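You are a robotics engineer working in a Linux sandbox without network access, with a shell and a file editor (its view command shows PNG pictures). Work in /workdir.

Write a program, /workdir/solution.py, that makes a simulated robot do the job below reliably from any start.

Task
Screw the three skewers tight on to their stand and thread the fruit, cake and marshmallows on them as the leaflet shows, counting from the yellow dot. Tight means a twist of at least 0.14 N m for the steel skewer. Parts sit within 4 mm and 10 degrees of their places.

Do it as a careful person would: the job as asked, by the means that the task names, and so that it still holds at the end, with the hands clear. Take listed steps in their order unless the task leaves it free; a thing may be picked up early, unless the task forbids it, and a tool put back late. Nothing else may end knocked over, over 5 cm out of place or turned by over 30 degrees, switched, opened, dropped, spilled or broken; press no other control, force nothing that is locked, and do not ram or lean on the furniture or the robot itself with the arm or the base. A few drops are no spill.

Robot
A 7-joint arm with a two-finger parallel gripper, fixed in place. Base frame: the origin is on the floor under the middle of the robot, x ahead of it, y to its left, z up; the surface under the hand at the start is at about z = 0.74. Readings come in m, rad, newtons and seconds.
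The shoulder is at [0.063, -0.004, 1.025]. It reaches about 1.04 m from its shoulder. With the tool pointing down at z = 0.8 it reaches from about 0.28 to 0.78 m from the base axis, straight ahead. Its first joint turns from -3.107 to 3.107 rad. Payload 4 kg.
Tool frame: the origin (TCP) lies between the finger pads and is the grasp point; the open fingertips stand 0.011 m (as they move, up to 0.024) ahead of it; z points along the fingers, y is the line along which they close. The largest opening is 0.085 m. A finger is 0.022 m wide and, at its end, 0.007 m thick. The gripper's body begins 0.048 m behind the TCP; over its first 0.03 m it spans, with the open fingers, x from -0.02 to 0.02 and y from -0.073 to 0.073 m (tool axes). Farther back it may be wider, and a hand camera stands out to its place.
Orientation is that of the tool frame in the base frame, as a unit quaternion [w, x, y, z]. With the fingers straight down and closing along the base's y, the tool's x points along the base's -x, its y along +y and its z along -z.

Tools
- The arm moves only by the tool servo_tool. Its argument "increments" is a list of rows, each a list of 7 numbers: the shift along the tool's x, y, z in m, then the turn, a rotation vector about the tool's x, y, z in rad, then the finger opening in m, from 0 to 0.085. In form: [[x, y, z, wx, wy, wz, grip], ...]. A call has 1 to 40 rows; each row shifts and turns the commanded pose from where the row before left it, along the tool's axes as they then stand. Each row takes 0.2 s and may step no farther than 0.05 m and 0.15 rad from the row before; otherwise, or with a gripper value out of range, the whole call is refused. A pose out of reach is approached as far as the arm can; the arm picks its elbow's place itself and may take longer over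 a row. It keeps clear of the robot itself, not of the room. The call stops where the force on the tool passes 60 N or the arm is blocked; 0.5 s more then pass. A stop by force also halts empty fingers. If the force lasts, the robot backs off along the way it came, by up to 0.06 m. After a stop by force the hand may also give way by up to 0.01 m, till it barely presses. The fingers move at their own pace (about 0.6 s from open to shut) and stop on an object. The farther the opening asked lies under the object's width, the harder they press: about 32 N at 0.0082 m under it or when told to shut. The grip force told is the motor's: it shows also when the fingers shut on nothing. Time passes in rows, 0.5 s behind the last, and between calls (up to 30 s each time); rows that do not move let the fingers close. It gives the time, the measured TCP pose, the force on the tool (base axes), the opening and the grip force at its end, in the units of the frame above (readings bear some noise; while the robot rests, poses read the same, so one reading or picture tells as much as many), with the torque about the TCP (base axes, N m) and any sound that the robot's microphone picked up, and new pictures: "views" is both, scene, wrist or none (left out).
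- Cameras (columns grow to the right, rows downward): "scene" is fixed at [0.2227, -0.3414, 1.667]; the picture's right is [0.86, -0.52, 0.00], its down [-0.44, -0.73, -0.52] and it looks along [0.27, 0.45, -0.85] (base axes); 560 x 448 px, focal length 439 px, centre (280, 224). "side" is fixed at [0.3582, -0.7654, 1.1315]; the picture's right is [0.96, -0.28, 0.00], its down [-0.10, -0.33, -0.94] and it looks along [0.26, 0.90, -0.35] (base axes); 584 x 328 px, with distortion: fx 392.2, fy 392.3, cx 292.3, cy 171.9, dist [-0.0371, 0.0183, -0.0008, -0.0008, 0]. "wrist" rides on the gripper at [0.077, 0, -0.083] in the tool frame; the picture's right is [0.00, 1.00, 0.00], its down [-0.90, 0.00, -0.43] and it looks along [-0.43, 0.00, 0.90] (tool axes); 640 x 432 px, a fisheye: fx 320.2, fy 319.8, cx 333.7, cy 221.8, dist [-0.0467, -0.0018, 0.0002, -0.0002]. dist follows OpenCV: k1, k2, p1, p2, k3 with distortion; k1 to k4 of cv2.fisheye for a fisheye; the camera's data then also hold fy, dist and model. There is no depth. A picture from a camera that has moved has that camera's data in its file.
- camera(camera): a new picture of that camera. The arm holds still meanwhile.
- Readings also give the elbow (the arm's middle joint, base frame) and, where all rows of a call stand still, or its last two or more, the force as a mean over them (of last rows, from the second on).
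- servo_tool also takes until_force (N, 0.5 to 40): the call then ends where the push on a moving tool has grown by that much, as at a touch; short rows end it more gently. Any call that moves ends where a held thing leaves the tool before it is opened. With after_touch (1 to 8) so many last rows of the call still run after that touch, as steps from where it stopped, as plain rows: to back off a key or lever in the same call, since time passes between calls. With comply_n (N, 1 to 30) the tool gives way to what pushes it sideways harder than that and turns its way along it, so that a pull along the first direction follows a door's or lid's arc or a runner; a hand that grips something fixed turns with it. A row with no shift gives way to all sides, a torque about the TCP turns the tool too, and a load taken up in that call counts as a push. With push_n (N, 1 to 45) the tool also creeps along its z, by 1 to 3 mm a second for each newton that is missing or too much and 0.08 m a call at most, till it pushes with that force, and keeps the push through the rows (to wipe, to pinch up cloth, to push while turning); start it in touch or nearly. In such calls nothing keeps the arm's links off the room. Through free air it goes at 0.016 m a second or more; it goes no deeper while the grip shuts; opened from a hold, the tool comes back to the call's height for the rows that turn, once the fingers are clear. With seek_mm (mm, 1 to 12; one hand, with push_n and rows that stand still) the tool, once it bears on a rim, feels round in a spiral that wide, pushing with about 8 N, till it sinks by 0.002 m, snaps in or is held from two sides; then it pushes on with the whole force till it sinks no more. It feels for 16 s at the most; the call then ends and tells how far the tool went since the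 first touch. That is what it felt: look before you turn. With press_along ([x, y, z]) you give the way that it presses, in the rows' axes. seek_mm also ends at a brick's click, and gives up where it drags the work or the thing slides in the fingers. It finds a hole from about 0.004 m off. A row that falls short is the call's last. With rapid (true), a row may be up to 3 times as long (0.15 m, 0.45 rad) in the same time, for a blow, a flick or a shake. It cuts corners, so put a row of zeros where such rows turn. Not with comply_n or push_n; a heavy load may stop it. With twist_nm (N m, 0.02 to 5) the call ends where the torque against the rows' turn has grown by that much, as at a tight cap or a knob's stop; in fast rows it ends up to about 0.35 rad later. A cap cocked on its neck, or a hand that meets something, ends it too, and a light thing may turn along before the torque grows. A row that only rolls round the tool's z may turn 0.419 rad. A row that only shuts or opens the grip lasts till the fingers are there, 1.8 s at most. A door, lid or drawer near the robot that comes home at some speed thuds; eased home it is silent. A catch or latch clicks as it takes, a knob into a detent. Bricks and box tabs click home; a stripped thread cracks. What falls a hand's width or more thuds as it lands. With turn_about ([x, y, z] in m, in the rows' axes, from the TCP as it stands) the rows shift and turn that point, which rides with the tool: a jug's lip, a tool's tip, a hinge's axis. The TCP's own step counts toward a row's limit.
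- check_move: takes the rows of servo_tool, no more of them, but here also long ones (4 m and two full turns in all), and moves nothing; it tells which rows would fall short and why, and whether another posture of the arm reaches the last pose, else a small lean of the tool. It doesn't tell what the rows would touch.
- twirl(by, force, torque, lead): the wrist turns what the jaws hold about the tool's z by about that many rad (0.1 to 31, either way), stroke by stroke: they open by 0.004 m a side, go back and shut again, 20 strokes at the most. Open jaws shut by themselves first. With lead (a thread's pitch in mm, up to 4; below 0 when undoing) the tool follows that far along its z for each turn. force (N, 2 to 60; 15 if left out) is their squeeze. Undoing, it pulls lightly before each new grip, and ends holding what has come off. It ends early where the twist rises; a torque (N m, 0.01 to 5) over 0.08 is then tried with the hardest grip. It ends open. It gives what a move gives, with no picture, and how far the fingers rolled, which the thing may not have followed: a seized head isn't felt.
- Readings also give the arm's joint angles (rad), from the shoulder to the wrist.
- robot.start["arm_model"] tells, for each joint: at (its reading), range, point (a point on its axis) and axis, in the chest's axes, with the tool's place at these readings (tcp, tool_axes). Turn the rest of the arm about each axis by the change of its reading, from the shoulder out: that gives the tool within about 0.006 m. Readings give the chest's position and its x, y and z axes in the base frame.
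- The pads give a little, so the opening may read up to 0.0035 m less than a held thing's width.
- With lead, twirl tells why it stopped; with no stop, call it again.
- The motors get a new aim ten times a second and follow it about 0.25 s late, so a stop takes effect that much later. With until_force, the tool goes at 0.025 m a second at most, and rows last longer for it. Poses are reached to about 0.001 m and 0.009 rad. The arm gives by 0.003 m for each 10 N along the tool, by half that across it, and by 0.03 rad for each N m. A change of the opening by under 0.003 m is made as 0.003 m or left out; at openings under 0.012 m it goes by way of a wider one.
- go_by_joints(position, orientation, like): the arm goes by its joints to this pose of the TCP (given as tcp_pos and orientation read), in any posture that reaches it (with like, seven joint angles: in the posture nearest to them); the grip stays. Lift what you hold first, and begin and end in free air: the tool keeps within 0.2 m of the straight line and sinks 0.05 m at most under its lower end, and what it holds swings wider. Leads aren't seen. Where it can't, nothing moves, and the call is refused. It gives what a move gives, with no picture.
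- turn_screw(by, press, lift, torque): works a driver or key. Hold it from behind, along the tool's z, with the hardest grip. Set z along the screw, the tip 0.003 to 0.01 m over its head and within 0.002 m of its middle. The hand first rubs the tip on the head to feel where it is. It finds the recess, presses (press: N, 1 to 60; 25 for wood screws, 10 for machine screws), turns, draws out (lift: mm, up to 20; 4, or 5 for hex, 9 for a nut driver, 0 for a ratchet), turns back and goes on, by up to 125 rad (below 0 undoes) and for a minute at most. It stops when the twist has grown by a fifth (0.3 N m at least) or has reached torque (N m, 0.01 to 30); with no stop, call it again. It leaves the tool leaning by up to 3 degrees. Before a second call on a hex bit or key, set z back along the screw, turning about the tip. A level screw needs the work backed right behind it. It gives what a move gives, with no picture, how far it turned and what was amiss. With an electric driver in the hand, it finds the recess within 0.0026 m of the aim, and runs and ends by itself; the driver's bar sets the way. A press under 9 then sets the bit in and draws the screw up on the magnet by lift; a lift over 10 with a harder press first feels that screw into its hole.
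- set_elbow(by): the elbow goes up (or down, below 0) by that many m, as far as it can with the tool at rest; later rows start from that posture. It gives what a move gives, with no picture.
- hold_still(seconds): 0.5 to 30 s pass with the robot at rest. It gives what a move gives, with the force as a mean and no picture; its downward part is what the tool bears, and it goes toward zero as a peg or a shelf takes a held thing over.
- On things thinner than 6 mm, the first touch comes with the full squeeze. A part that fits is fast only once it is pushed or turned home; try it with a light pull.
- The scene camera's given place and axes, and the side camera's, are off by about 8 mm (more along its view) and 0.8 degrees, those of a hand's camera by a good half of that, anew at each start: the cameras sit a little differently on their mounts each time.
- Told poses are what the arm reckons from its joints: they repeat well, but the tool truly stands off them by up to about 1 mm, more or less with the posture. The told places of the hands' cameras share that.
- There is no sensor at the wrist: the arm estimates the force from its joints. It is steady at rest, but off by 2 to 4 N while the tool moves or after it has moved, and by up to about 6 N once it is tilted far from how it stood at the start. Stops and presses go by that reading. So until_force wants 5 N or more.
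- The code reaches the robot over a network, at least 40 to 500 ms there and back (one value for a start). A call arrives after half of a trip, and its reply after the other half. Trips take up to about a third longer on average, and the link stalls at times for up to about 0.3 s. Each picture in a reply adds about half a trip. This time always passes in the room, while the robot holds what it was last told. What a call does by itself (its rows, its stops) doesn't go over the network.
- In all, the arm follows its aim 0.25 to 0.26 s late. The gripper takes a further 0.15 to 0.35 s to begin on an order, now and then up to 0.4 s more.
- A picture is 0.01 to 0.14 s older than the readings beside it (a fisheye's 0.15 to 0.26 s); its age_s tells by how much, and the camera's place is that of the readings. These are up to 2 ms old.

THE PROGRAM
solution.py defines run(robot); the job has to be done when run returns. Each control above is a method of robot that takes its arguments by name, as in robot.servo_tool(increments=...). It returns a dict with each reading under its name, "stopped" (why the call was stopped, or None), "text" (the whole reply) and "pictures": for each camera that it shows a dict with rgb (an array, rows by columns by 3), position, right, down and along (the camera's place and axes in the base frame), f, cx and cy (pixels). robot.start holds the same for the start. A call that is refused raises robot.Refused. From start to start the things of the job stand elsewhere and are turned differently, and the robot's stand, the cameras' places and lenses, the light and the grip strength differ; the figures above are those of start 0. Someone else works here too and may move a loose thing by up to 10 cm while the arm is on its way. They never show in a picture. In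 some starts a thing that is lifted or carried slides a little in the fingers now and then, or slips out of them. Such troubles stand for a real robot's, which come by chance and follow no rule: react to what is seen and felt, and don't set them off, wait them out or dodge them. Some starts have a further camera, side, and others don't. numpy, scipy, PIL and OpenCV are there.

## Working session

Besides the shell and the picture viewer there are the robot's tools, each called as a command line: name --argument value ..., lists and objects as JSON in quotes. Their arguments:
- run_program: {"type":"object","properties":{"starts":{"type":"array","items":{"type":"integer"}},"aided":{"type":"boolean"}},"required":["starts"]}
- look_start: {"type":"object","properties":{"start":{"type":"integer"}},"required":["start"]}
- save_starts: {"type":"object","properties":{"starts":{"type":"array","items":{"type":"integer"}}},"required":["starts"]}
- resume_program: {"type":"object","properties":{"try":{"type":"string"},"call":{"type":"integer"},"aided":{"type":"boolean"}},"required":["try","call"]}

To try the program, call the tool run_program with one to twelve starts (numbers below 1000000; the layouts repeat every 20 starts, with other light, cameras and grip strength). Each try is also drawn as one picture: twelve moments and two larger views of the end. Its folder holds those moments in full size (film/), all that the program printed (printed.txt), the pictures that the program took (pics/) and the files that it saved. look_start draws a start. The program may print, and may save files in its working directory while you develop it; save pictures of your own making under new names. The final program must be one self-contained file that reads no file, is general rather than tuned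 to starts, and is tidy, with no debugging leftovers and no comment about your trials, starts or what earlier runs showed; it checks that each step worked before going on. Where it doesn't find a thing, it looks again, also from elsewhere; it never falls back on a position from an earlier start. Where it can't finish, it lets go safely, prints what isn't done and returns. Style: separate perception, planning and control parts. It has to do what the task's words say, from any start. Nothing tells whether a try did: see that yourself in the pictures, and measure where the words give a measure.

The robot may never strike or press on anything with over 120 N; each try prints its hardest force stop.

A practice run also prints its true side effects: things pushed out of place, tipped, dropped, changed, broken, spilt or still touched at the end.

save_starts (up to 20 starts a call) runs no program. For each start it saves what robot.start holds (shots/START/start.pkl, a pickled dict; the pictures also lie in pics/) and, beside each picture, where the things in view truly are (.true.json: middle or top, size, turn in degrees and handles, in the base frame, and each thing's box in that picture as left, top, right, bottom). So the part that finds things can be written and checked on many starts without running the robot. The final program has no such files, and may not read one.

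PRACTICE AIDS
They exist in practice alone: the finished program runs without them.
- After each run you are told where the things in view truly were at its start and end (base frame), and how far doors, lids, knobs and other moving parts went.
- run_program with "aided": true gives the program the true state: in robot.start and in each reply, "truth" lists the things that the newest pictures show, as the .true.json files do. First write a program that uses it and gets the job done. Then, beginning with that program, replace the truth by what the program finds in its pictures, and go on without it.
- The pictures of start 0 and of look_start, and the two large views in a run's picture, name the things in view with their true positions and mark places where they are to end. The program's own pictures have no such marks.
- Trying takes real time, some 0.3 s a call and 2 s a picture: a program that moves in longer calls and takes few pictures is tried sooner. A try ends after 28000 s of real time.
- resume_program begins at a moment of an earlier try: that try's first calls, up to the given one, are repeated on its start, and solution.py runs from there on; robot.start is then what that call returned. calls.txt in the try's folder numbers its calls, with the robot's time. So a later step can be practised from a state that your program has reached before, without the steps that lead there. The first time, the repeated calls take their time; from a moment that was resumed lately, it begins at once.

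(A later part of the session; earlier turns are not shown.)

```bash
cd /workdir && cat src/e_job.py
```

```text
# ======================================================================================
# The job
# ======================================================================================

# The leaflet's three skewers, counted from the yellow dot; each from the bottom up.
RECIPE = [[FOODS[name] for name in skewer.split()] for skewer in (
    "cake strawberry marshmallow pineapple melon",
    "pineapple cake melon marshmallow strawberry",
    "melon marshmallow cake strawberry pineapple")]


class Job:
    """Takes the leaflet's steps in order. After a setback it looks at everything anew and tries again."""

    TRIES = 8
    THREAD, TWIST = 21.0, 0.24      # rad that take a skewer down its stud; N m at which tightening stops

    def __init__(self, robot):
        self.arm = Arm(robot)
        self.eye, self.planner = Eye(self.arm), Planner(self.arm.router)
        self.stand = self.scene = None
        self.held = None        # the thing in the hand, posed in the tool's frame
        self.errand = None      # the kind and stud of a thing that was picked up and is not yet seen in place

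    def steps(self):
        yield "find the stand and the parts", self.get_bearings
        for number in range(len(RECIPE)):
            yield f"set skewer {number + 1} on its stud", partial(self.set_skewer, number)
            yield f"screw skewer {number + 1} down", partial(self.screw_down, number)
            yield f"tighten skewer {number + 1}", partial(self.tighten, number)
        for layer, foods in enumerate(zip(*RECIPE)):
            for number, food in enumerate(foods):
                yield f"thread the {food.name} on skewer {number + 1}", partial(self.thread, number, layer)
        yield "take the hand away", self.rise

    def run(self):
        steps = list(self.steps())
        while steps and self.attempt(*steps[0]):
            steps.pop(0)
        if steps:
            self.let_go()
            print("Not done:", "; ".join(name for name, _ in steps))
        else:
            print("All three skewers are screwed on and threaded.")

    def attempt(self, name, step):
        for tries in range(self.TRIES):
            self.planner.vary(0.3 * max(tries - 1, 0))
            try:
                if tries:
                    self.take_stock()
                step()
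                return True
            except Setback as setback:
                print(f"{name}: {setback}")
        return False

    def let_go(self):
        try:
            if self.held:
                self.rise()
                self.put_down(None)
            self.rise()
        except Setback as setback:
            print(f"letting go: {setback}")

    # ---- moving and looking ----

    def load(self):
        """Balls that fill the held thing, in the tool's frame."""
        return moved(self.held.pose, self.held.kind.shape()) if self.held else np.zeros((0, 4))

    def go(self, plan, solids=None):
        """Brings the hand to a plan's first pose."""
        if plan is None:
            raise Setback("no pose for the hand is both clear and within reach")
        if self.arm.is_near(plan.poses[0], 0.015, 0.2):
            self.arm.slide(plan.poses[0])
        else:
            self.arm.travel(plan.poses[0], plan.posture, solids or self.scene.solids(), self.load())

    def rise(self):
        """Lifts the hand straight up until it, and what it holds, is well over the skewers' tips."""
        pose = self.arm.pose
        shape = moved(pose, np.vstack([hand_balls(self.arm.width), self.load()]))
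        self.arm.try_slide(pose.shifted(max(TABLE + 0.22 - (shape[:, 2] - shape[:, 3]).min(), 0) * UP))

    def look(self, plan=None, solids=None):
        """A view, from a plan's first pose or from where the hand is, less what the held thing hides."""
        if plan:
            self.go(plan, solids)
        view = self.eye.look()
        view.hide(moved(view.tool, self.load()))
        return view

    def overview(self):
        """Views of the whole table, from a height that is safe wherever things now lie."""
        skewers = self.stand and not self.stand.bare.all()
        solids = [slab(TABLE + (0.18 if skewers else 0.04)), self.scene.clutter if self.scene else BACKDROP]
        return [self.look(plan, solids) for plan in self.planner.overviews(self.arm.pose.p[1])]

    def wanted(self):
        """How many things of each kind are not yet on the stand."""
        placed = [kind for kind, _ in self.stand.load()]
        return {kind: len(RECIPE) - placed.count(kind) for kind in (SKEWER, *FOODS.values())}

    def get_bearings(self):
        """Finds the stand, learns the camera's colours and mount from it, and finds the parts."""
        self.eye = Eye(self.arm)
        views = self.overview()
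        self.eye.tint = table_tint(views, TABLE)
        for view in views:
            view.sort_colours(self.eye.tint)
        stand = Stand.find(views, TABLE)
        if stand is None:
            raise Setback("the stand is not in sight")
        close = [self.look(plan, [slab(TABLE + 0.04), BACKDROP]) for plan in self.planner.close_ups(stand)]
        self.eye.mount, agreement = calibrate(stand, views + close)
        if agreement < 0.55:
            raise Setback("the views of the stand do not agree")
        for view in views:
            view.settle(self.eye.mount)
        self.stand = stand
        self.scene = Scene(stand, views, self.wanted())

    def take_stock(self):
        """Finds out anew where everything is, also the thing that was on its way."""
        self.rise()
        if self.stand is None:
            return
        in_hand = self.held and self.find_held(self.eye.look())
        self.held = in_hand or self.held
        views = self.overview()
        if not self.stand.follow(views):
            raise Setback("the stand is not in sight")
        if self.errand and not in_hand and self.has_arrived():
            self.held = None
        for view in views:
            for kind, pose in self.stand.load():
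                view.hide(moved(pose, kind.shape()))
        self.scene = Scene(self.stand, views, self.wanted())
        if self.held and not in_hand and len(self.scene.loose(self.held.kind)) == self.wanted()[self.held.kind]:
            self.held = None
        if self.held and (not in_hand or self.planner.whim.any()):
            self.put_down(None)

    # ---- picking up and putting down ----

    def find_held(self, view):
        """The held thing as it now sits in the hand; None if it is gone. Steel is felt, food is seen."""
        if self.held.kind is SKEWER:
            return self.held if self.arm.holds_steel() else None
        return find_in_hand(self.held, view)

    def see_held(self):
        """Makes sure of the held thing; gives the view that was taken, less what that thing hides."""
        view = self.eye.look()
        seen = self.find_held(view)
        if seen is None:
            raise Setback(f"the {self.held.kind.name} is not in the hand")
        self.held = seen
        view.hide(moved(view.tool, self.load()))
        return view

    def hover(self, kind, number):
        """Brings the hand over a thing of a kind; gives a grip that a look from there bears out."""
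        if not self.scene.loose(kind):
            raise Setback(f"no {kind.name} is in sight")
        plan = self.planner.grasp(self.scene, self.scene.loose(kind), number, self.arm.joints)
        self.arm.set_opening(self.planner.PEEK)
        for _ in range(4):
            self.go(plan)
            view = self.look()
            if self.scene.missing(view) or not self.scene.refine(plan.thing, view):
                raise Setback("things are no longer where they were seen")
            plan = self.planner.grasp(self.scene, [plan.thing], number, self.arm.joints, inertia=2.0)
            if plan and self.arm.is_near(plan.poses[0], 0.015, 0.2):
                return plan
        raise Setback(f"the {kind.name} looks different each time")

    def pick(self, kind, number):
        arm, plan = self.arm, self.hover(kind, number)
        over, at = plan.poses
        arm.set_opening(plan.opening)
        arm.reach(over)
        if arm.feel_toward(at) > 0.003:
            raise Setback(f"the fingers met something on their way to the {kind.name}")
        hold = arm.pose.inverse() @ at @ plan.hold
        if kind is not SKEWER:
            seen = find_in_hand(Thing(kind, hold), self.eye.look())
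            if seen is None or np.linalg.norm(seen.pose.p - hold.p) > 0.005:
                raise Setback(f"the {kind.name} is not between the fingers")
        self.scene.things.remove(plan.thing)
        self.held, self.errand = Thing(kind, Pose(hold.p + (0, plan.hold.p[1] - hold.p[1], 0), plan.hold.R)), (kind, number)
        if kind is SKEWER:
            arm.set_opening(0.0)
        else:
            arm.pinch(plan.closed)
        arm.slide(over, 0.01)
        self.see_held()

    def put_down(self, number):
        """Lays the held thing in a clearing, so that it can be taken from there for a stud."""
        plan = self.planner.put_down(self.scene, self.held, self.arm.width, number)
        self.go(plan)
        self.arm.feel_toward(plan.poses[1])
        self.arm.set_opening(plan.opening)
        self.held = self.errand = None
        self.scene.things.append(plan.thing)
        self.arm.slide(plan.poses[0])

    def fetch(self, kind, number):
        """Picks a thing up, with a stop in a clearing if need be; gives the plan that delivers it."""
        for _ in range(4):
            if not self.held:
                self.pick(kind, number)
            plan = self.planner.delivery(self.scene, self.held, self.arm.width, number)
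            if plan and plan.cost < self.planner.REGRIP_COST:
                return plan
            self.put_down(number)
        raise Setback(f"no grip on the {kind.name} lets the hand set it in place")

    # ---- at the stand ----

    def confirm_stand(self, view):
        if not self.stand.confirm([view]):
            raise Setback("the stand is no longer where it was seen")

    def line_up(self, plan, number):
        """Brings the held thing right over its stud, and aims anew for as long as looks call for it."""
        for _ in range(5):
            self.go(plan)
            self.confirm_stand(self.see_held())
            plan = self.planner.delivery(self.scene, self.held, self.arm.width, number, self.arm.joints)
            if plan and self.arm.is_near(plan.poses[0], 0.015, 0.2):
                self.arm.reach(plan.poses[1])
                aimed = self.held.pose
                self.see_held()
                if np.linalg.norm((self.arm.pose.R @ (self.held.pose.p - aimed.p))[:2]) < 0.0012:
                    return plan
        raise Setback(f"the {self.held.kind.name} does not sit still in the hand")

    def release(self, plan):
        """Opens the hand, draws it back the way it came, and looks whether the thing has stayed."""
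        self.arm.set_opening(plan.opening)
        self.held = None
        self.arm.slide(plan.poses[1])
        self.arm.slide(plan.poses[0])
        if not self.has_arrived():
            raise Setback(f"the {self.errand[0].name} is not in its place")

    def has_arrived(self):
        """Finds out whether the thing that was on its way is in its place, and counts it if it is."""
        kind, number = self.errand
        if kind is SKEWER:
            arrived = self.feel_rod(number)
        else:
            arrived = self.stand.find_next(kind, number, self.look(self.planner.inspection(self.stand, number)))
        if arrived:
            self.stand.add(kind, number)
            self.errand = None
        return arrived

    def straddle_rod(self, number):
        """Brings the open fingers down round the top of a standing skewer; gives the pose above it."""
        arm, plan = self.arm, self.planner.over_rod(self.stand, number)
        self.go(plan, self.scene.solids() + SKEWER.solids(self.stand.seat(number, 0.004)))
        arm.set_opening(plan.opening)
        self.confirm_stand(self.look())
        over, at = self.planner.over_rod(self.stand, number).poses
        arm.slide(over)
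        if arm.feel_toward(at) > 0.003:
            raise Setback("the fingers met the skewer's tip")
        arm.reach(at)
        return over

    def feel_rod(self, number):
        """Tells whether the fingers find a rod where the skewer should stand."""
        over, opening = self.straddle_rod(number), self.arm.opening
        self.arm.set_opening(0.0)
        found = self.arm.holds_steel()
        self.arm.set_opening(opening)
        self.arm.slide(over)
        return found

    def set_skewer(self, number):
        if self.stand.bare[number]:
            plan = self.line_up(self.fetch(SKEWER, number), number)
            self.feel_for_stud(plan)
            self.release(plan)

    def feel_for_stud(self, plan):
        """Touches down on the stud at several places, and stays where the knob sinks over it."""
        arm, (over, seated) = self.arm, plan.poses[1:]
        spots, depths = self.planner.touch_pattern(seated), []

        def touch(spot):
            arm.slide(Pose(np.array([*spot.p[:2], arm.pose.p[2]]), spot.R))
            arm.feel_toward(spot.shifted(-0.008 * UP), 5.0)
            return arm.pose.p[2]

        for spot in spots:
            depths.append(touch(spot))
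            if depths[-1] < max(depths) - 0.0045:
                return
            arm.slide(arm.pose.shifted((max(depths) + 0.003 - depths[-1]) * UP))
            if np.ptp(depths) > 0.0045 and touch(spots[np.argmin(depths)]) < max(depths) - 0.0045:
                return
        raise Setback("the knob does not sink over the stud")

    def screw_down(self, number):
        """Spins the skewer down its thread by the top of its rod."""
        over, opening = self.straddle_rod(number), self.arm.opening
        try:
            self.arm.twirl(self.THREAD)
        finally:
            self.arm.set_opening(opening)
        self.arm.slide(Pose(over.p, self.arm.pose.R))

    def tighten(self, number):
        """Turns the knob, stroke by stroke, until it twice takes the full twist and hardly gives."""
        arm = self.arm
        arm.set_opening(self.planner.PEEK)
        self.go(self.planner.at_knob(self.scene, number))
        self.confirm_stand(self.look())
        plan = self.planner.at_knob(self.scene, number, arm.joints)
        self.go(plan)
        arm.set_opening(plan.opening)
        before, at = plan.poses[:2]
        if arm.feel_toward(at) > 0.003:
            raise Setback("the fingers met something on their way to the knob")
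        firm = 0
        for _ in range(30):
            arm.reach(at)
            arm.set_opening(0.0)
            try:
                turned, felt = arm.twist(self.stand.seat(number).p, -self.planner.STROKE, self.TWIST)
            finally:
                arm.set_opening(plan.opening)
            firm = firm + 1 if felt and turned < 0.3 else 0
            if firm == 2:
                break
        arm.slide(at)
        arm.slide(before)
        if firm < 2:
            raise Setback("the skewer does not get tight")

    def thread(self, number, layer):
        if len(self.stand.stacks[number]) > layer:
            return
        plan = self.line_up(self.fetch(RECIPE[number][layer], number), number)
        over, down = plan.poses[1:]
        aimed = self.held.pose
        self.arm.feel_toward(over.shifted(-0.018 * UP))
        self.see_held()
        if np.linalg.norm(self.held.pose.p - aimed.p) > 0.005:
            raise Setback("the skewer's tip missed the hole")
        if self.arm.feel_toward(down) > 0.005:
            raise Setback("the piece sticks on the skewer")
        self.release(plan)


def run(robot):
    Job(robot).run()
```

```bash
cd /workdir && cat src/d_ctrl.py && cat dev/inst.py && cat dev/mki.sh
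```

```text
# ======================================================================================
# Control
# ======================================================================================

class Setback(Exception):
    """A step did not work out; the job looks again and decides what to do next."""


class Arm:
    """Moves the hand and keeps its newest readings."""

    FELL_SHORT, FELT_FORCE, FELT_TWIST = "out of reach", "as much as was asked", "the torque grew"

    def __init__(self, robot):
        self.robot = robot
        self.kinematics = Kinematics(robot.start)
        self.router = Router(self.kinematics)
        self.opening = min(robot.start["grip_width"], 0.085)
        self.note(robot.start)

    def note(self, reply):
        w, x, y, z = reply["orientation"]
        self.pose = Pose(np.array(reply["tcp_pos"]), Rotation.from_quat([x, y, z, w]).as_matrix())
        self.joints = np.array(reply["joint angles"])
        self.width, self.squeeze = round(max(reply["grip_width"], 0.0), 3), reply["gripper_force"]

    def call(self, control, **arguments):
        try:
            reply = getattr(self.robot, control)(**arguments)
        except self.robot.Refused as refusal:
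            raise Setback(f"{control} was refused: {refusal}") from None
        self.note(reply)
        return reply

    def servo(self, rows, **options):
        """Runs rows of servo_tool; gives why they stopped early, if they did."""
        for first in range(0, len(rows), 40):
            increments = [[*map(float, row), self.opening] for row in rows[first:first + 40]]
            reply = self.call("servo_tool", increments=increments, views="none", **options)
            if reply["stopped"] or self.FELL_SHORT in reply["text"]:
                return reply["stopped"] or self.FELL_SHORT
        return None

    def set_opening(self, opening):
        self.opening = float(np.clip(opening, 0.0, 0.085))
        self.servo(np.zeros((1, 6)))

    def is_near(self, pose, distance, angle):
        return (np.linalg.norm(pose.p - self.pose.p) < distance
                and np.linalg.norm(turn_between(self.pose.R, pose.R)) < angle)

    def try_slide(self, goal, step=0.02, **options):
        """Goes straight toward a pose; gives why it stopped early, if it did."""
        shift, spin = goal.p - self.pose.p, turn_between(self.pose.R, goal.R)
        count = int(max(np.linalg.norm(shift) / step, np.linalg.norm(spin) / 0.1)) + 1
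        return self.servo([[*shift @ self.pose.R @ turn(spin * k / count) / count, *spin / count]
                           for k in range(count)], **options)

    def slide(self, goal, step=0.02):
        if stop := self.try_slide(goal, step):
            raise Setback(stop)

    def reach(self, goal):
        """Goes straight to a pose, and takes up what the arm lacks of it."""
        self.slide(goal)
        for _ in range(4):
            if not self.is_near(goal, 0.0007, 0.008):
                self.slide(Pose(goal.p + 0.3 * (self.pose.p - goal.p), goal.R))

    def feel_toward(self, goal, force=6.0):
        """Goes straight toward a pose until something is really in the way; gives how far it is left off."""
        for _ in range(6):
            before = self.pose.p
            stop = self.try_slide(goal, 0.005, until_force=force)
            if stop and self.FELT_FORCE not in stop:
                raise Setback(stop)
            if not stop or np.linalg.norm(self.pose.p - before) < 0.0015:
                break
        return np.linalg.norm(goal.p - self.pose.p)

    def travel(self, goal, posture, solids, load):
        """Goes by the joints to a pose, round the solids."""
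        stops = self.router.route(self.joints, posture, np.vstack([hand_balls(self.width), load]), solids)
        if stops is None:
            raise Setback("no clear way for the arm")
        for q in stops[:-1]:
            self.swing(self.kinematics.pose(q), q)
        self.swing(goal, posture)

    def swing(self, pose, posture, halvings=2):
        """One move by the joints; if the arm refuses it, the same in two halves."""
        x, y, z, w = Rotation.from_matrix(pose.R).as_quat().tolist()
        try:
            reply = self.call("go_by_joints", position=pose.p.tolist(), orientation=[w, x, y, z],
                              like=posture.tolist())
        except Setback:
            if not halvings:
                raise
            halfway = (self.joints + posture) / 2
            self.swing(self.kinematics.pose(halfway), halfway, halvings - 1)
            return self.swing(pose, posture, halvings - 1)
        if reply["stopped"]:
            raise Setback(reply["stopped"])

    def holds_steel(self):
        """Tells whether the shut jaws are kept apart by a rod or a knob."""
        return self.width > SKEWER.ROD_RADIUS

    def pinch(self, closed):
        """Closes slowly on a soft piece, and a little farther if the pads do not feel it."""
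        for closer in (0.0, 0.0006, 0.0012):
            if abs(self.opening - closed - 0.005) > 0.003:
                self.set_opening(closed + 0.005)
            self.set_opening(closed - closer)
            if self.squeeze > 0.45:
                return

    def twirl(self, angle):
        """Spins what stands between the open jaws along its thread, clockwise as the hand sees it."""
        for _ in range(6):
            reply = self.call("twirl", by=float(max(angle, 1.0)), force=20.0, lead=1.0)
            angle -= reply["fingers rolled"]
            if reply["stopped"] or angle < 0.5:
                break
        self.opening = self.width

    def twist(self, point, angle, torque):
        """Turns the hand about the upright through a point; gives how far, and whether the torque was felt."""
        before, rows = self.pose.R, int(abs(angle) / 0.03)
        stop = self.servo([[0, 0, 0, *UP @ before * angle / rows]] * rows,
                          turn_about=self.pose.local(point).tolist(), twist_nm=torque)
        if stop and self.FELT_TWIST not in stop:
            raise Setback(stop)
        return np.linalg.norm(turn_between(before, self.pose.R)), bool(stop)


class Eye:
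    """The hand's camera, with what is known of its mount and its colour cast."""

    def __init__(self, arm):
        self.arm, self.mount, self.tint = arm, Pose(np.zeros(3)), None

    def look(self):
        self.arm.call("hold_still", seconds=0.5)
        picture = self.arm.robot.camera(camera="wrist")["pictures"]["wrist"]
        view = View(picture, self.arm.pose, self.arm.width, self.mount)
        if self.tint is not None:
            view.sort_colours(self.tint)
        return view




# ---- dev instrumentation (not part of the final program) ----
import pickle as _pk, sys as _sys, time as _tm, traceback as _tb
_LOG, _TXT, _J = [], [], {}
def _say(*a): _TXT.append('%7.1f ' % _J.get('t', 0) + ' '.join(str(x) for x in a))
def _flush():
    open('dev.txt', 'w').write('\n'.join(_TXT) + '\n'); _pk.dump(_LOG, open('log.pkl', 'wb'))
def _pp(P): return None if P is None else (P.p.copy(), P.R.copy())
def _stack():
    f, out = _sys._getframe(2), []
    while f:
        if isinstance(f.f_locals.get('self'), Job): out.append(f.f_code.co_name)
        f = f.f_back
    return [n for n in out if n not in ('run', 'attempt', 'look', '<listcomp>', '_attempt')]
def _state():
    j = _J['job']; st = j.stand
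    return dict(stand=st and (_pp(st.pose), st.bare.copy(), [[f.name for f in s] for s in st.stacks]), held=j.held and (j.held.kind.name, _pp(j.held.pose), j.held.score),
                errand=j.errand and (j.errand[0].name, j.errand[1]), mount=_pp(j.eye.mount), tint=j.eye.tint,
                things=j.scene and [(t.kind.name, _pp(t.pose)) for t in j.scene.things], boards=j.scene and [(_pp(b.pose), b.half) for b in j.scene.boards])
class _Robot:
    def __init__(s, r): s.r, s.start, s.Refused, s.n = r, r.start, r.Refused, 0
    def __getattr__(s, name):
        def f(**k):
            try: r = getattr(s.r, name)(**k)
            except s.Refused as e:
                _say('  REFUSED', name, str(e)[:150], 'from', _J['job'].arm.joints.round(2).tolist(), _J['job'].arm.pose.p.round(3).tolist(), {a: np.round(b, 3).tolist() for a, b in k.items() if a in ('like', 'position', 'orientation')}); raise
            s.n += 1; _J['t'] = r.get('t', _J.get('t', 0)); _J['last'] = r
            if name == 'camera':
                j = _J['job']; P = {a: b for a, b in r['pictures']['wrist'].items() if a != 'rgb'}
                _LOG.append(dict(n=s.n, t=_J['t'], pic=P, p=j.arm.pose.p, R=j.arm.pose.R, w=j.arm.width, truth=r.get('truth'), by=_stack(), **_state()))
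                _J['truth'] = r.get('truth'); _say('  pic', s.n, '<'.join(_stack()))
            else:
                extra = [l for l in r['text'].split('\n') if l.split(':')[0] not in ('t', 'tcp_pos', 'orientation', 'force', 'mean force', 'wrist_torque', 'grip_width', 'gripper_force', 'joint angles', 'elbow', 'chest position', 'chest axes') and not l.startswith('joints allow')]
                if extra: _say('  call', s.n, name, '<'.join(_stack()[:2]), r['tcp_pos'], r['force'], ' | '.join(x[:110] for x in extra))
            if s.n > _J.get('max', 1e9): raise SystemExit
            return r
        return f
def _wrap(cls, name, after):
    old = getattr(cls, name)
    def new(*a, **k):
        t0 = _tm.process_time(); r = old(*a, **k); after(r, _tm.process_time() - t0, *a); return r
    setattr(cls, name, new)
def _mm(v): return (np.asarray(v) * 1000).round(1).tolist()
def _dg(v): return np.degrees(v).round(1).tolist()
def _desc(pl):
    if pl is None: return 'NONE'
    R = pl.poses[-1].R
    return 'az%.0f lean%.0f roll%.0f cost %.1f op%.0f at %s' % (np.degrees(np.arctan2(*ahead(R)[1::-1])), np.degrees(np.arccos(-R[2, 2])), np.degrees(np.arcsin(R[2, 1])), pl.cost, pl.opening * 1000, pl.poses[-1].p.round(3).tolist())
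_KN = {'cake': 'cake', 'core': 'strawberry', 'mars': 'marshmallow', 'pine': 'pineapple', 'melo': 'melon', 'stee': 'skewer'}
def _true(kind, pose):
    c = pose.apply(0.081 * UP) if kind is SKEWER else pose.p
    T = [t for t in _J.get('truth') or [] if _KN.get(t['name'][:4]) == kind.name and np.linalg.norm(t['centre'] - c) < 0.03]
    return [('err', _mm(c - t['centre']), 'yaw', t['yaw'], 'tilt', t['tilt']) for t in T]
def _top(): return not any(f.name in ('onward_cost', 'put_down', 'work_out') for f in _tb.extract_stack() if f.name != 'put_down' or 'planner' not in (f.line or 'planner'))
_old_fih = find_in_hand
def find_in_hand(held, view):
    t0 = _tm.process_time(); r = _old_fih(held, view)
    _say('    hand', held.kind.name, 'NONE' if r is None else ('d', _mm(r.pose.p - held.pose.p), _dg(held.pose.R @ turn_between(held.pose.R, r.pose.R)), round(float(r.score), 2), _true(r.kind, view.tool @ r.pose), 'tilt %.0f' % np.degrees(np.arccos((view.tool @ r.pose).axis[2]))), 'f', _J['job'].arm.squeeze, '%.1fs' % (_tm.process_time() - t0))
    return r
_old_fit = fit_pose
def fit_pose(model, pose, *a, **k):
    r = _old_fit(model, pose, *a, **k)
    if isinstance(model, Stand): _say('    stand d', _mm((r[0].p - pose.p)[:2]), _dg(turn_between(pose.R, r[0].R)[2]), round(float(r[1]), 2))
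    return r
_old_cal = calibrate
def calibrate(stand, views):
    r = _old_cal(stand, views); _say('    calibrate', _mm(r[0].p), _dg(turn_between(np.eye(3), r[0].R)), round(float(r[1]), 2), 'stand', stand.pose.p.round(4).tolist(), _dg(np.arctan2(stand.pose.R[1, 0], stand.pose.R[0, 0]))); return r
_wrap(Scene, '__init__', lambda r, dt, s, st, v, w: _say('    scene', {k.name[:4]: (len(s.loose(k)), n) for k, n in w.items() if len(s.loose(k)) != n}, len(s.boards), 'boards %.1fs' % dt))
_wrap(Scene, 'missing', lambda r, dt, *a: r and _say('    missing', [(t.kind.name, t.pose.p.round(3).tolist()) for t in r]))
_wrap(Scene, 'refine', lambda r, dt, s, t, v: _say('    refine', t.kind.name, r, t.pose.p.round(3).tolist(), 'tilt %.0f' % np.degrees(np.arccos(t.pose.axis[2])), _true(t.kind, t.pose), '%.1fs' % dt))
_wrap(Stand, 'find_next', lambda r, dt, s, k, n, v: _say('    next', k.name, 'NONE' if r is None else (round(float(r.score), 2), round(float(r.share([v])), 2), _mm(s.seat(n).local(r.pose.p)), _dg(turn_between(s.pose.R, r.pose.R)), _true(k, r.pose))))
for _n in ('grasp', 'delivery', 'put_down', 'at_knob'):
    _wrap(Planner, _n, lambda r, dt, *a, _n=_n: isinstance(_sys._getframe(2).f_locals.get('self'), Job) and _say('    plan', _n, _desc(r), '%.1fs' % dt))
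_wrap(Arm, 'pinch', lambda r, dt, s, c: _say('    pinch', round(c * 1000, 1), '->', round(s.opening * 1000, 1), _J['last']['grip_width'], s.squeeze))
_wrap(Arm, 'feel_toward', lambda r, dt, s, *a: r > 0.001 and _say('    feel left', round(r * 1000, 1), s.pose.p.round(4).tolist()))
def _tw(r, dt, s, *a):
    b = s.robot.hold_still(seconds=0.5)['wrist_torque'][2] if _J.get('tq') else None
    _say('    twist', _dg(r[0]), r[1], _J['last']['wrist_torque'], _J['last']['gripper_force'], b)
_wrap(Arm, 'twist', _tw)
_old_attempt = Job.attempt
def _attempt(self, name, step):
    _say('STEP', name)
    try: return _old_attempt(self, name, step)
    finally: _flush()
Job.attempt = _attempt
_old_print = print
def print(*a): _say('PRINT', *a); _old_print(('%.0f ' % _J.get('t', 0) + ' '.join(map(str, a)))[:150])
def run(robot):
    _J['job'] = j = Job(_Robot(robot))
    try: j.run()
    except SystemExit: pass
    except Exception: _say(_tb.format_exc()); _old_print(_tb.format_exc()[-700:])
    finally: _flush()
#!/bin/bash
cd /workdir; cat src/[a-e]*.py dev/inst.py > solution.py; echo "$1" >> solution.py; python3 -m py_compile solution.py
```

```bash
cd /workdir && cat src/a_geom.py src/b1_view.py
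```

```text
"""Screw three skewers on to their stand and thread fruit, cake and marshmallows on them.

Parts: geometry, perception (hand camera), planning (arm, grasps, routes), control, the job.
Lengths are in m, angles in rad, places in the robot's base frame unless said otherwise.
"""
import itertools
from dataclasses import dataclass, field, replace
from functools import cache, partial

import cv2
import numpy as np
from scipy import ndimage
from scipy.optimize import least_squares
from scipy.spatial.transform import Rotation

# ======================================================================================
# Geometry
# ======================================================================================

UP = np.array([0.0, 0.0, 1.0])


def unit(v):
    v = np.asarray(v, float)
    return v / (np.linalg.norm(v, axis=-1, keepdims=True) + 1e-12)


def wrap(angle, period=2 * np.pi):
    return (angle + period / 2) % period - period / 2


def turn(vector):
    """Rotation matrix (or a stack of them) of a rotation vector."""
    return Rotation.from_rotvec(vector).as_matrix()


def turn_between(a, b):
    """Rotation vector, in the axes of a, that turns frame a into frame b."""
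    return Rotation.from_matrix(a.T @ b).as_rotvec()


def about(axis, angle):
    """Rotation matrices about the x, y or z axis (0, 1, 2) for any array of angles."""
    angle = np.asarray(angle, float)
    return turn(angle.reshape(-1, 1) * np.eye(3)[axis]).reshape(angle.shape + (3, 3))


def heading(azimuth):
    return np.array([np.cos(azimuth), np.sin(azimuth), 0.0])


def frame_along(axis, hint=(1.0, 0.0, 0.0)):
    """A frame whose z is the axis and whose x lies as near the hint as it can."""
    z = unit(axis)
    if abs(z @ unit(hint)) > 0.99:
        hint = np.eye(3)[np.argmin(np.abs(z))]
    y = unit(np.cross(z, hint))
    return np.column_stack([np.cross(y, z), y, z])


@dataclass
class Pose:
    p: np.ndarray
    R: np.ndarray = field(default_factory=lambda: np.eye(3))

    def __matmul__(self, other):
        return Pose(self.p + self.R @ other.p, self.R @ other.R)

    def inverse(self):
        return Pose(-self.R.T @ self.p, self.R.T)

    def apply(self, points):
        return np.asarray(points) @ self.R.T + self.p

    def local(self, points):
        return (np.asarray(points) - self.p) @ self.R

    def shifted(self, by):
        return Pose(self.p + by, self.R)

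    def nudged(self, step):
        """Shifted by step[:3] and turned by step[3:], both in the base's axes."""
        return Pose(self.p + step[:3], turn(step[3:6]) @ self.R)

    @property
    def axis(self):
        return self.R[:, 2]


def tool_axes(azimuth, lean):
    """Fingers down, the camera's side toward the azimuth; then the fingers lean that way."""
    return about(2, azimuth) @ about(1, -lean) @ np.diag([1.0, -1.0, -1.0])


@dataclass
class Solid:
    """A prism along its z with rounded corners and edges; all things are made of these."""
    pose: Pose
    half: tuple
    corner: float = 0.0
    edge: float = 0.0

    def distance(self, points):
        q = np.abs(self.pose.local(points)) - self.half
        side = _corner_distance(q[..., 0], q[..., 1], self.corner)
        return _corner_distance(side, q[..., 2], self.edge)


def _corner_distance(a, b, radius):
    a, b = a + radius, b + radius
    outside = np.hypot(np.maximum(a, 0), np.maximum(b, 0))
    return outside + np.minimum(np.maximum(a, b), 0) - radius


def cylinder(start, end, radius, edge=0.0):
    start, end = np.asarray(start, float), np.asarray(end, float)
    half = (radius, radius, np.linalg.norm(end - start) / 2)
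    return Solid(Pose((start + end) / 2, frame_along(end - start)), half, radius, edge)


def balls(radius, xs, ys, zs):
    """Rows (x, y, z, radius) of balls on a grid; whatever the arm moves is made of these."""
    return np.array([(*c, radius) for c in itertools.product(xs, ys, zs)])


def chain(radius, start, end, count):
    return np.column_stack([np.linspace(start, end, count), np.full(count, radius)])


def moved(pose, shape):
    return np.column_stack([pose.apply(shape[:, :3]), shape[:, 3]])


# ======================================================================================
# Perception: pictures, and fitting known shapes to their edges
# ======================================================================================

# Each material's colour as a line from pale to deep: log(red / green) and log(blue / green),
# counted from the table's own colour so that the light's and the camera's cast drop out.
PALETTE = {
    "table": ((0.0, 0.0), (-0.03, -0.08)),
    "grey": ((0.12, 0.10), (0.20, 0.06)),
    "board": ((0.31, -0.16), (0.41, -0.32)),
    "cake": ((0.50, -0.40), (0.62, -0.75)),
    "pineapple": ((0.18, -0.50), (0.33, -1.50)),
    "melon": ((-0.03, -0.32), (-0.20, -1.20)),
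    "strawberry": ((0.55, 0.05), (1.70, 0.0)),
}
BLEED = {"cake": -1.1, "pineapple": 0.25}    # pixels by which a material's mask outgrows the thing


class View:
    """One picture of the hand's fisheye camera, with the place it was taken from."""

    def __init__(self, picture, tool, opening, mount):
        axes = np.column_stack([picture[name] for name in ("right", "down", "along")])
        self.told = Pose(np.array(picture["position"]), Rotation.from_matrix(axes).as_matrix())
        self.tool, self.opening = tool, opening
        self.focal = np.array([picture["f"], picture["fy"]])
        self.centre = np.array([picture["cx"], picture["cy"]])
        self.bend = np.poly1d([*picture["dist"][3::-1], 1.0])
        rgb = cv2.GaussianBlur(picture["rgb"].astype(np.float32), (0, 0), 0.7) + 6
        self.opponents = rgb @ np.float32([[2, -2, 0], [0, -2, 2], [0.4, 0.4, 0.2]]).T
        logs = np.log(rgb)
        self.colours = np.dstack([logs[..., 0] - logs[..., 1], logs[..., 2] - logs[..., 1], logs.max(-1)])
        self.lit = cv2.erode(self.lens_circle(picture["rgb"]), np.ones((9, 9)), borderValue=0)
        self.settle(mount)

    def settle(self, mount):
        """Corrects the camera's told place by its mount's error, and marks what the hand hides."""
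        self.pose, self.open = self.told @ mount, self.lit.copy()
        shape = hand_balls(self.opening)
        self.hide(moved(self.tool, shape[(shape[:, 2] > -0.07) & (shape[:, 0] >= -0.015)]))

    def hide(self, shape, margin=0.003):
        """Marks the pixels that balls (x, y, z, radius) cover."""
        sizes = self.focal[0] * (shape[:, 3] + margin) / np.linalg.norm(shape[:, :3] - self.pose.p, axis=1)
        for pixel, size in zip(self.project(shape[:, :3]).round().astype(int).tolist(), sizes):
            cv2.circle(self.open, pixel, int(size), 0, -1)

    @staticmethod
    def lens_circle(rgb):
        bright = cv2.morphologyEx((rgb.max(-1) > 24).astype(np.uint8), cv2.MORPH_OPEN, np.ones((5, 5)))
        return cv2.fillConvexPoly(np.zeros_like(bright), cv2.convexHull(cv2.findNonZero(bright)), 1)

    def project(self, points):
        q = self.pose.local(points)
        off = np.hypot(q[..., 0], q[..., 1]) + 1e-12
        angle = np.minimum(np.arctan2(off, q[..., 2]), 1.8)
        return q[..., :2] * (angle * self.bend(angle ** 2) / off)[..., None] * self.focal + self.centre

    def rays(self, pixels):
        flat = (np.asarray(pixels, float) - self.centre) / self.focal
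        angle = off = np.linalg.norm(flat, axis=-1, keepdims=True) + 1e-12
        for _ in range(6):
            angle = off / self.bend(angle ** 2)
        return np.concatenate([flat * np.sin(angle) / off, np.cos(angle)], -1) @ self.pose.R.T

    def on_level(self, pixels, z):
        rays = self.rays(pixels)
        return self.pose.p + rays * (z - self.pose.p[2]) / np.minimum(rays[..., 2:], -1e-3)

    def read(self, image, pixels):
        """An image's values at an array of pixel places; zero outside the picture."""
        rows = np.asarray(pixels, np.float32).reshape(-1, pixels.shape[-2], 2)
        values = cv2.remap(image, rows, None, cv2.INTER_LINEAR)
        return values.reshape(pixels.shape[:-1] + image.shape[2:])

    def shows(self, points):
        return self.read(self.open, self.project(np.atleast_2d(points))) > 0

    def sort_colours(self, tint):
        """Counts the colours from the table's and gives each pixel the nearest material."""
        chroma = self.colours[..., :2] - np.float32(tint)
        distances = []
        for pale, deep in np.float32(list(PALETTE.values())):
            span = deep - pale
            share = np.clip((chroma - pale) @ span / (span @ span), 0, 1)
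            distances.append(np.square(chroma - pale - share[..., None] * span) @ np.ones(2, np.float32))
        self.materials, self.likenesses = np.argmin(distances, 0).astype(np.uint8), {}
        table = self.colours[..., 2][(self.materials == 0) & (self.open > 0)]
        light = self.colours[..., 2] - (np.percentile(table, 60) if table.size else np.log(128))
        self.colours = np.dstack([chroma, light]).astype(np.float32)

    def mask(self, *materials):
        return np.isin(self.materials, [list(PALETTE).index(name) for name in materials]).astype(np.uint8)

    def likeness(self, material):
        """A material's mask with a soft rim, drawn back by as much as its colour bleeds."""
        if material not in self.likenesses:
            mask = self.mask(material)
            depth = cv2.distanceTransform(mask, cv2.DIST_L2, 5) - cv2.distanceTransform(1 - mask, cv2.DIST_L2, 5)
            depth = cv2.GaussianBlur(depth + 0.5 - mask, (0, 0), 0.8) - BLEED.get(material, 0.4)
            self.likenesses[material] = 0.5 + 0.5 * np.tanh(depth / 1.1)
        return self.likenesses[material]

    def sharpness(self, point):
        """Pixels to the metre at a point; zero where the view does not show it well."""
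        ray = point - self.pose.p
        distance = np.linalg.norm(ray)
        return self.focal[0] / distance * (self.shows(point)[0] and ray[2] < -0.55 * distance)


def table_tint(views, level):
    """The commonest colour on the table's level."""
    grid = np.mgrid[0.36:0.8:0.01, -0.6:0.6:0.01, level:level + 1].reshape(3, -1).T
    chroma = np.vstack([view.read(view.colours, view.project(grid))[view.shows(grid), :2] for view in views])
    tint = np.median(chroma, 0)
    for radius in (0.1, 0.06, 0.04):
        tint = np.median(chroma[np.linalg.norm(chroma - tint, axis=1) < radius], 0)
    return tint


def best_views(views, point, count):
    ranked = sorted(views, key=lambda view: -view.sharpness(point))[:count]
    return [view for view in ranked if view.sharpness(point) > 0]


def lathe(rings, core=(0.0, 0.0), count=32):
    """Surface points of rings (radius, z) drawn round the corners of a core rectangle."""
    angles = (np.arange(count) + 0.5) * 2 * np.pi / count
    circle = np.column_stack([np.cos(angles), np.sin(angles)])
    return np.vstack([np.column_stack([np.sign(circle) * core + radius * circle, np.full(count, z)])
                      for radius, z in rings])


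def evenly(corners, lengths, spacing):
    """Evenly spaced points round a polygon whose sides have these lengths, and its directions there."""
    sides, ends = np.roll(corners, -1, 0) - corners, np.concatenate([[0], np.cumsum(lengths)])
    places = np.interp(np.arange(0, ends[-1], spacing), ends, np.arange(len(ends)))
    index = places.astype(int)
    return corners[index] + (places - index)[:, None] * sides[index], unit(sides[index])


def outline(view, points, count=40):
    """Points on the outline of a convex body, and the outline's directions there."""
    q = (points - view.pose.p) @ frame_along(points.mean(0) - view.pose.p)
    flat = q[:, :2] / np.maximum(q[:, 2:], 1e-3)
    hull = cv2.convexHull(np.float32(flat * 1000), returnPoints=False)[:, 0]
    lengths = np.linalg.norm(np.roll(flat[hull], -1, 0) - flat[hull], axis=1)
    return evenly(points[hull], lengths, lengths.sum() / (count - 0.01))


def circle(pose, radius, count=16):
    """Points on a circle about a pose's z, and the circle's directions there."""
    ring = lathe([(1.0, 0.0)], count=count)
    return pose.apply(radius * ring), np.cross(UP, ring) @ pose.R.T


@dataclass
class Edges:
    """Model points matched to a picture's edges."""
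    points: np.ndarray
    slopes: np.ndarray      # pixels across the edge for each metre that a point moves
    offsets: np.ndarray     # pixels from each point to the edge that was found
    weights: np.ndarray

    @classmethod
    def match(cls, view, points, directions, reach, material=None, bounding=False):
        """Looks across each point for an edge; bounding points prefer the end of the material."""
        pixels = view.project(points)
        jacobian = (view.project(points[:, None] + 1e-5 * np.eye(3)) - pixels[:, None]) / 1e-5
        along = unit(np.einsum("ni,nij->nj", directions, jacobian))
        across = along[:, ::-1] * (1, -1)
        steps = np.arange(-reach - 1.5, reach + 1.6, 0.5)
        lines = pixels[:, None] + steps[:, None] * across[:, None]
        colours = sum(view.read(view.opponents, lines + k * along[:, None]) for k in (-1, 0, 1))
        change = np.linalg.norm(colours[:, 4:] - colours[:, :-4], axis=-1)
        change /= colours[..., 2].mean(1, keepdims=True) + 20
        if np.any(bounding):
            inside = view.read(view.likeness(material), lines[bounding])
            change[bounding] = 0.5 * np.tanh(change[bounding]) + 0.7 * np.abs(inside[:, 4:] - inside[:, :-4])
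        steps = steps[2:-2]
        peaks = (change[:, 1:-1] >= change[:, :-2]) & (change[:, 1:-1] > change[:, 2:])
        merit = peaks * np.minimum(change[:, 1:-1], 0.8) * np.exp(-0.5 * (steps[1:-1] / reach) ** 2)
        best, rows = np.argmax(merit, 1) + 1, np.arange(len(points))
        before, top, after = (change[rows, best + k] for k in (-1, 0, 1))
        offsets = steps[best] + np.clip(0.25 * (after - before) / (2 * top - before - after + 1e-9), -0.5, 0.5)
        weights = peaks.any(1) * np.clip((top - 0.08) / 0.25, 0, 1)
        return cls(points, np.einsum("nij,nj->ni", jacobian, across), offsets, weights)

    def pose_rows(self, centre):
        """How the offsets shrink as the body shifts, and turns about its centre."""
        return np.hstack([self.slopes, np.cross(self.points - centre, self.slopes)])

    def agreement(self):
        return self.weights * np.exp(-0.5 * (self.offsets / 0.8) ** 2)


def robust_step(rows, offsets, weights, scale, stiffness, pull):
    """Least squares that ignores outliers, with springs that pull each unknown toward a value."""
    step = np.zeros(rows.shape[1])
    for _ in range(4):
        trust = weights / (1 + ((offsets - rows @ step) / scale) ** 2)
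        step = np.linalg.solve(rows.T @ (rows * trust[:, None]) + np.diag(stiffness),
                               rows.T @ (trust * offsets) + stiffness * pull)
    return step


def match_edges(model, pose, views, reach):
    """The edges of a model at a pose, for each view that shows some of them.

    A model's contours are two lists of (points, directions): where its material ends, and others.
    """
    found = []
    for view in views:
        bounds, others = model.contours(view, pose)
        points, directions = (np.vstack(part) for part in zip(*bounds, *others))
        bounding = np.arange(len(points)) < sum(len(part) for part, _ in bounds)
        seen = view.shows(points)
        if seen.sum() > 4:
            found.append((view, Edges.match(view, points[seen], directions[seen], reach,
                                            model.material, bounding[seen])))
    return found


def fit_pose(model, pose, views, freedom, reaches=(4, 3, 2, 2), axes=np.eye(3)):
    """Moves a model on to the pictures' edges; gives its pose and the share of edges that agree.

    The freedom tells how far it may be expected to shift along the three axes and turn about them.
    """
    first, stiffness, basis = pose, 10 / np.square(freedom), np.kron(np.eye(2), axes)
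    for reach in reaches:
        edges = [e for _, e in match_edges(model, pose, views, reach)]
        if not edges:
            return pose, 0.0
        back = np.concatenate([first.p - pose.p, pose.R @ turn_between(pose.R, first.R)])
        pose = pose.nudged(basis @ robust_step(
            np.vstack([e.pose_rows(pose.p) for e in edges]) @ basis, np.concatenate([e.offsets for e in edges]),
            np.concatenate([e.weights for e in edges]), reach / 3, stiffness, back @ basis))
    return pose, np.concatenate([e.agreement() for e in edges]).mean()
```

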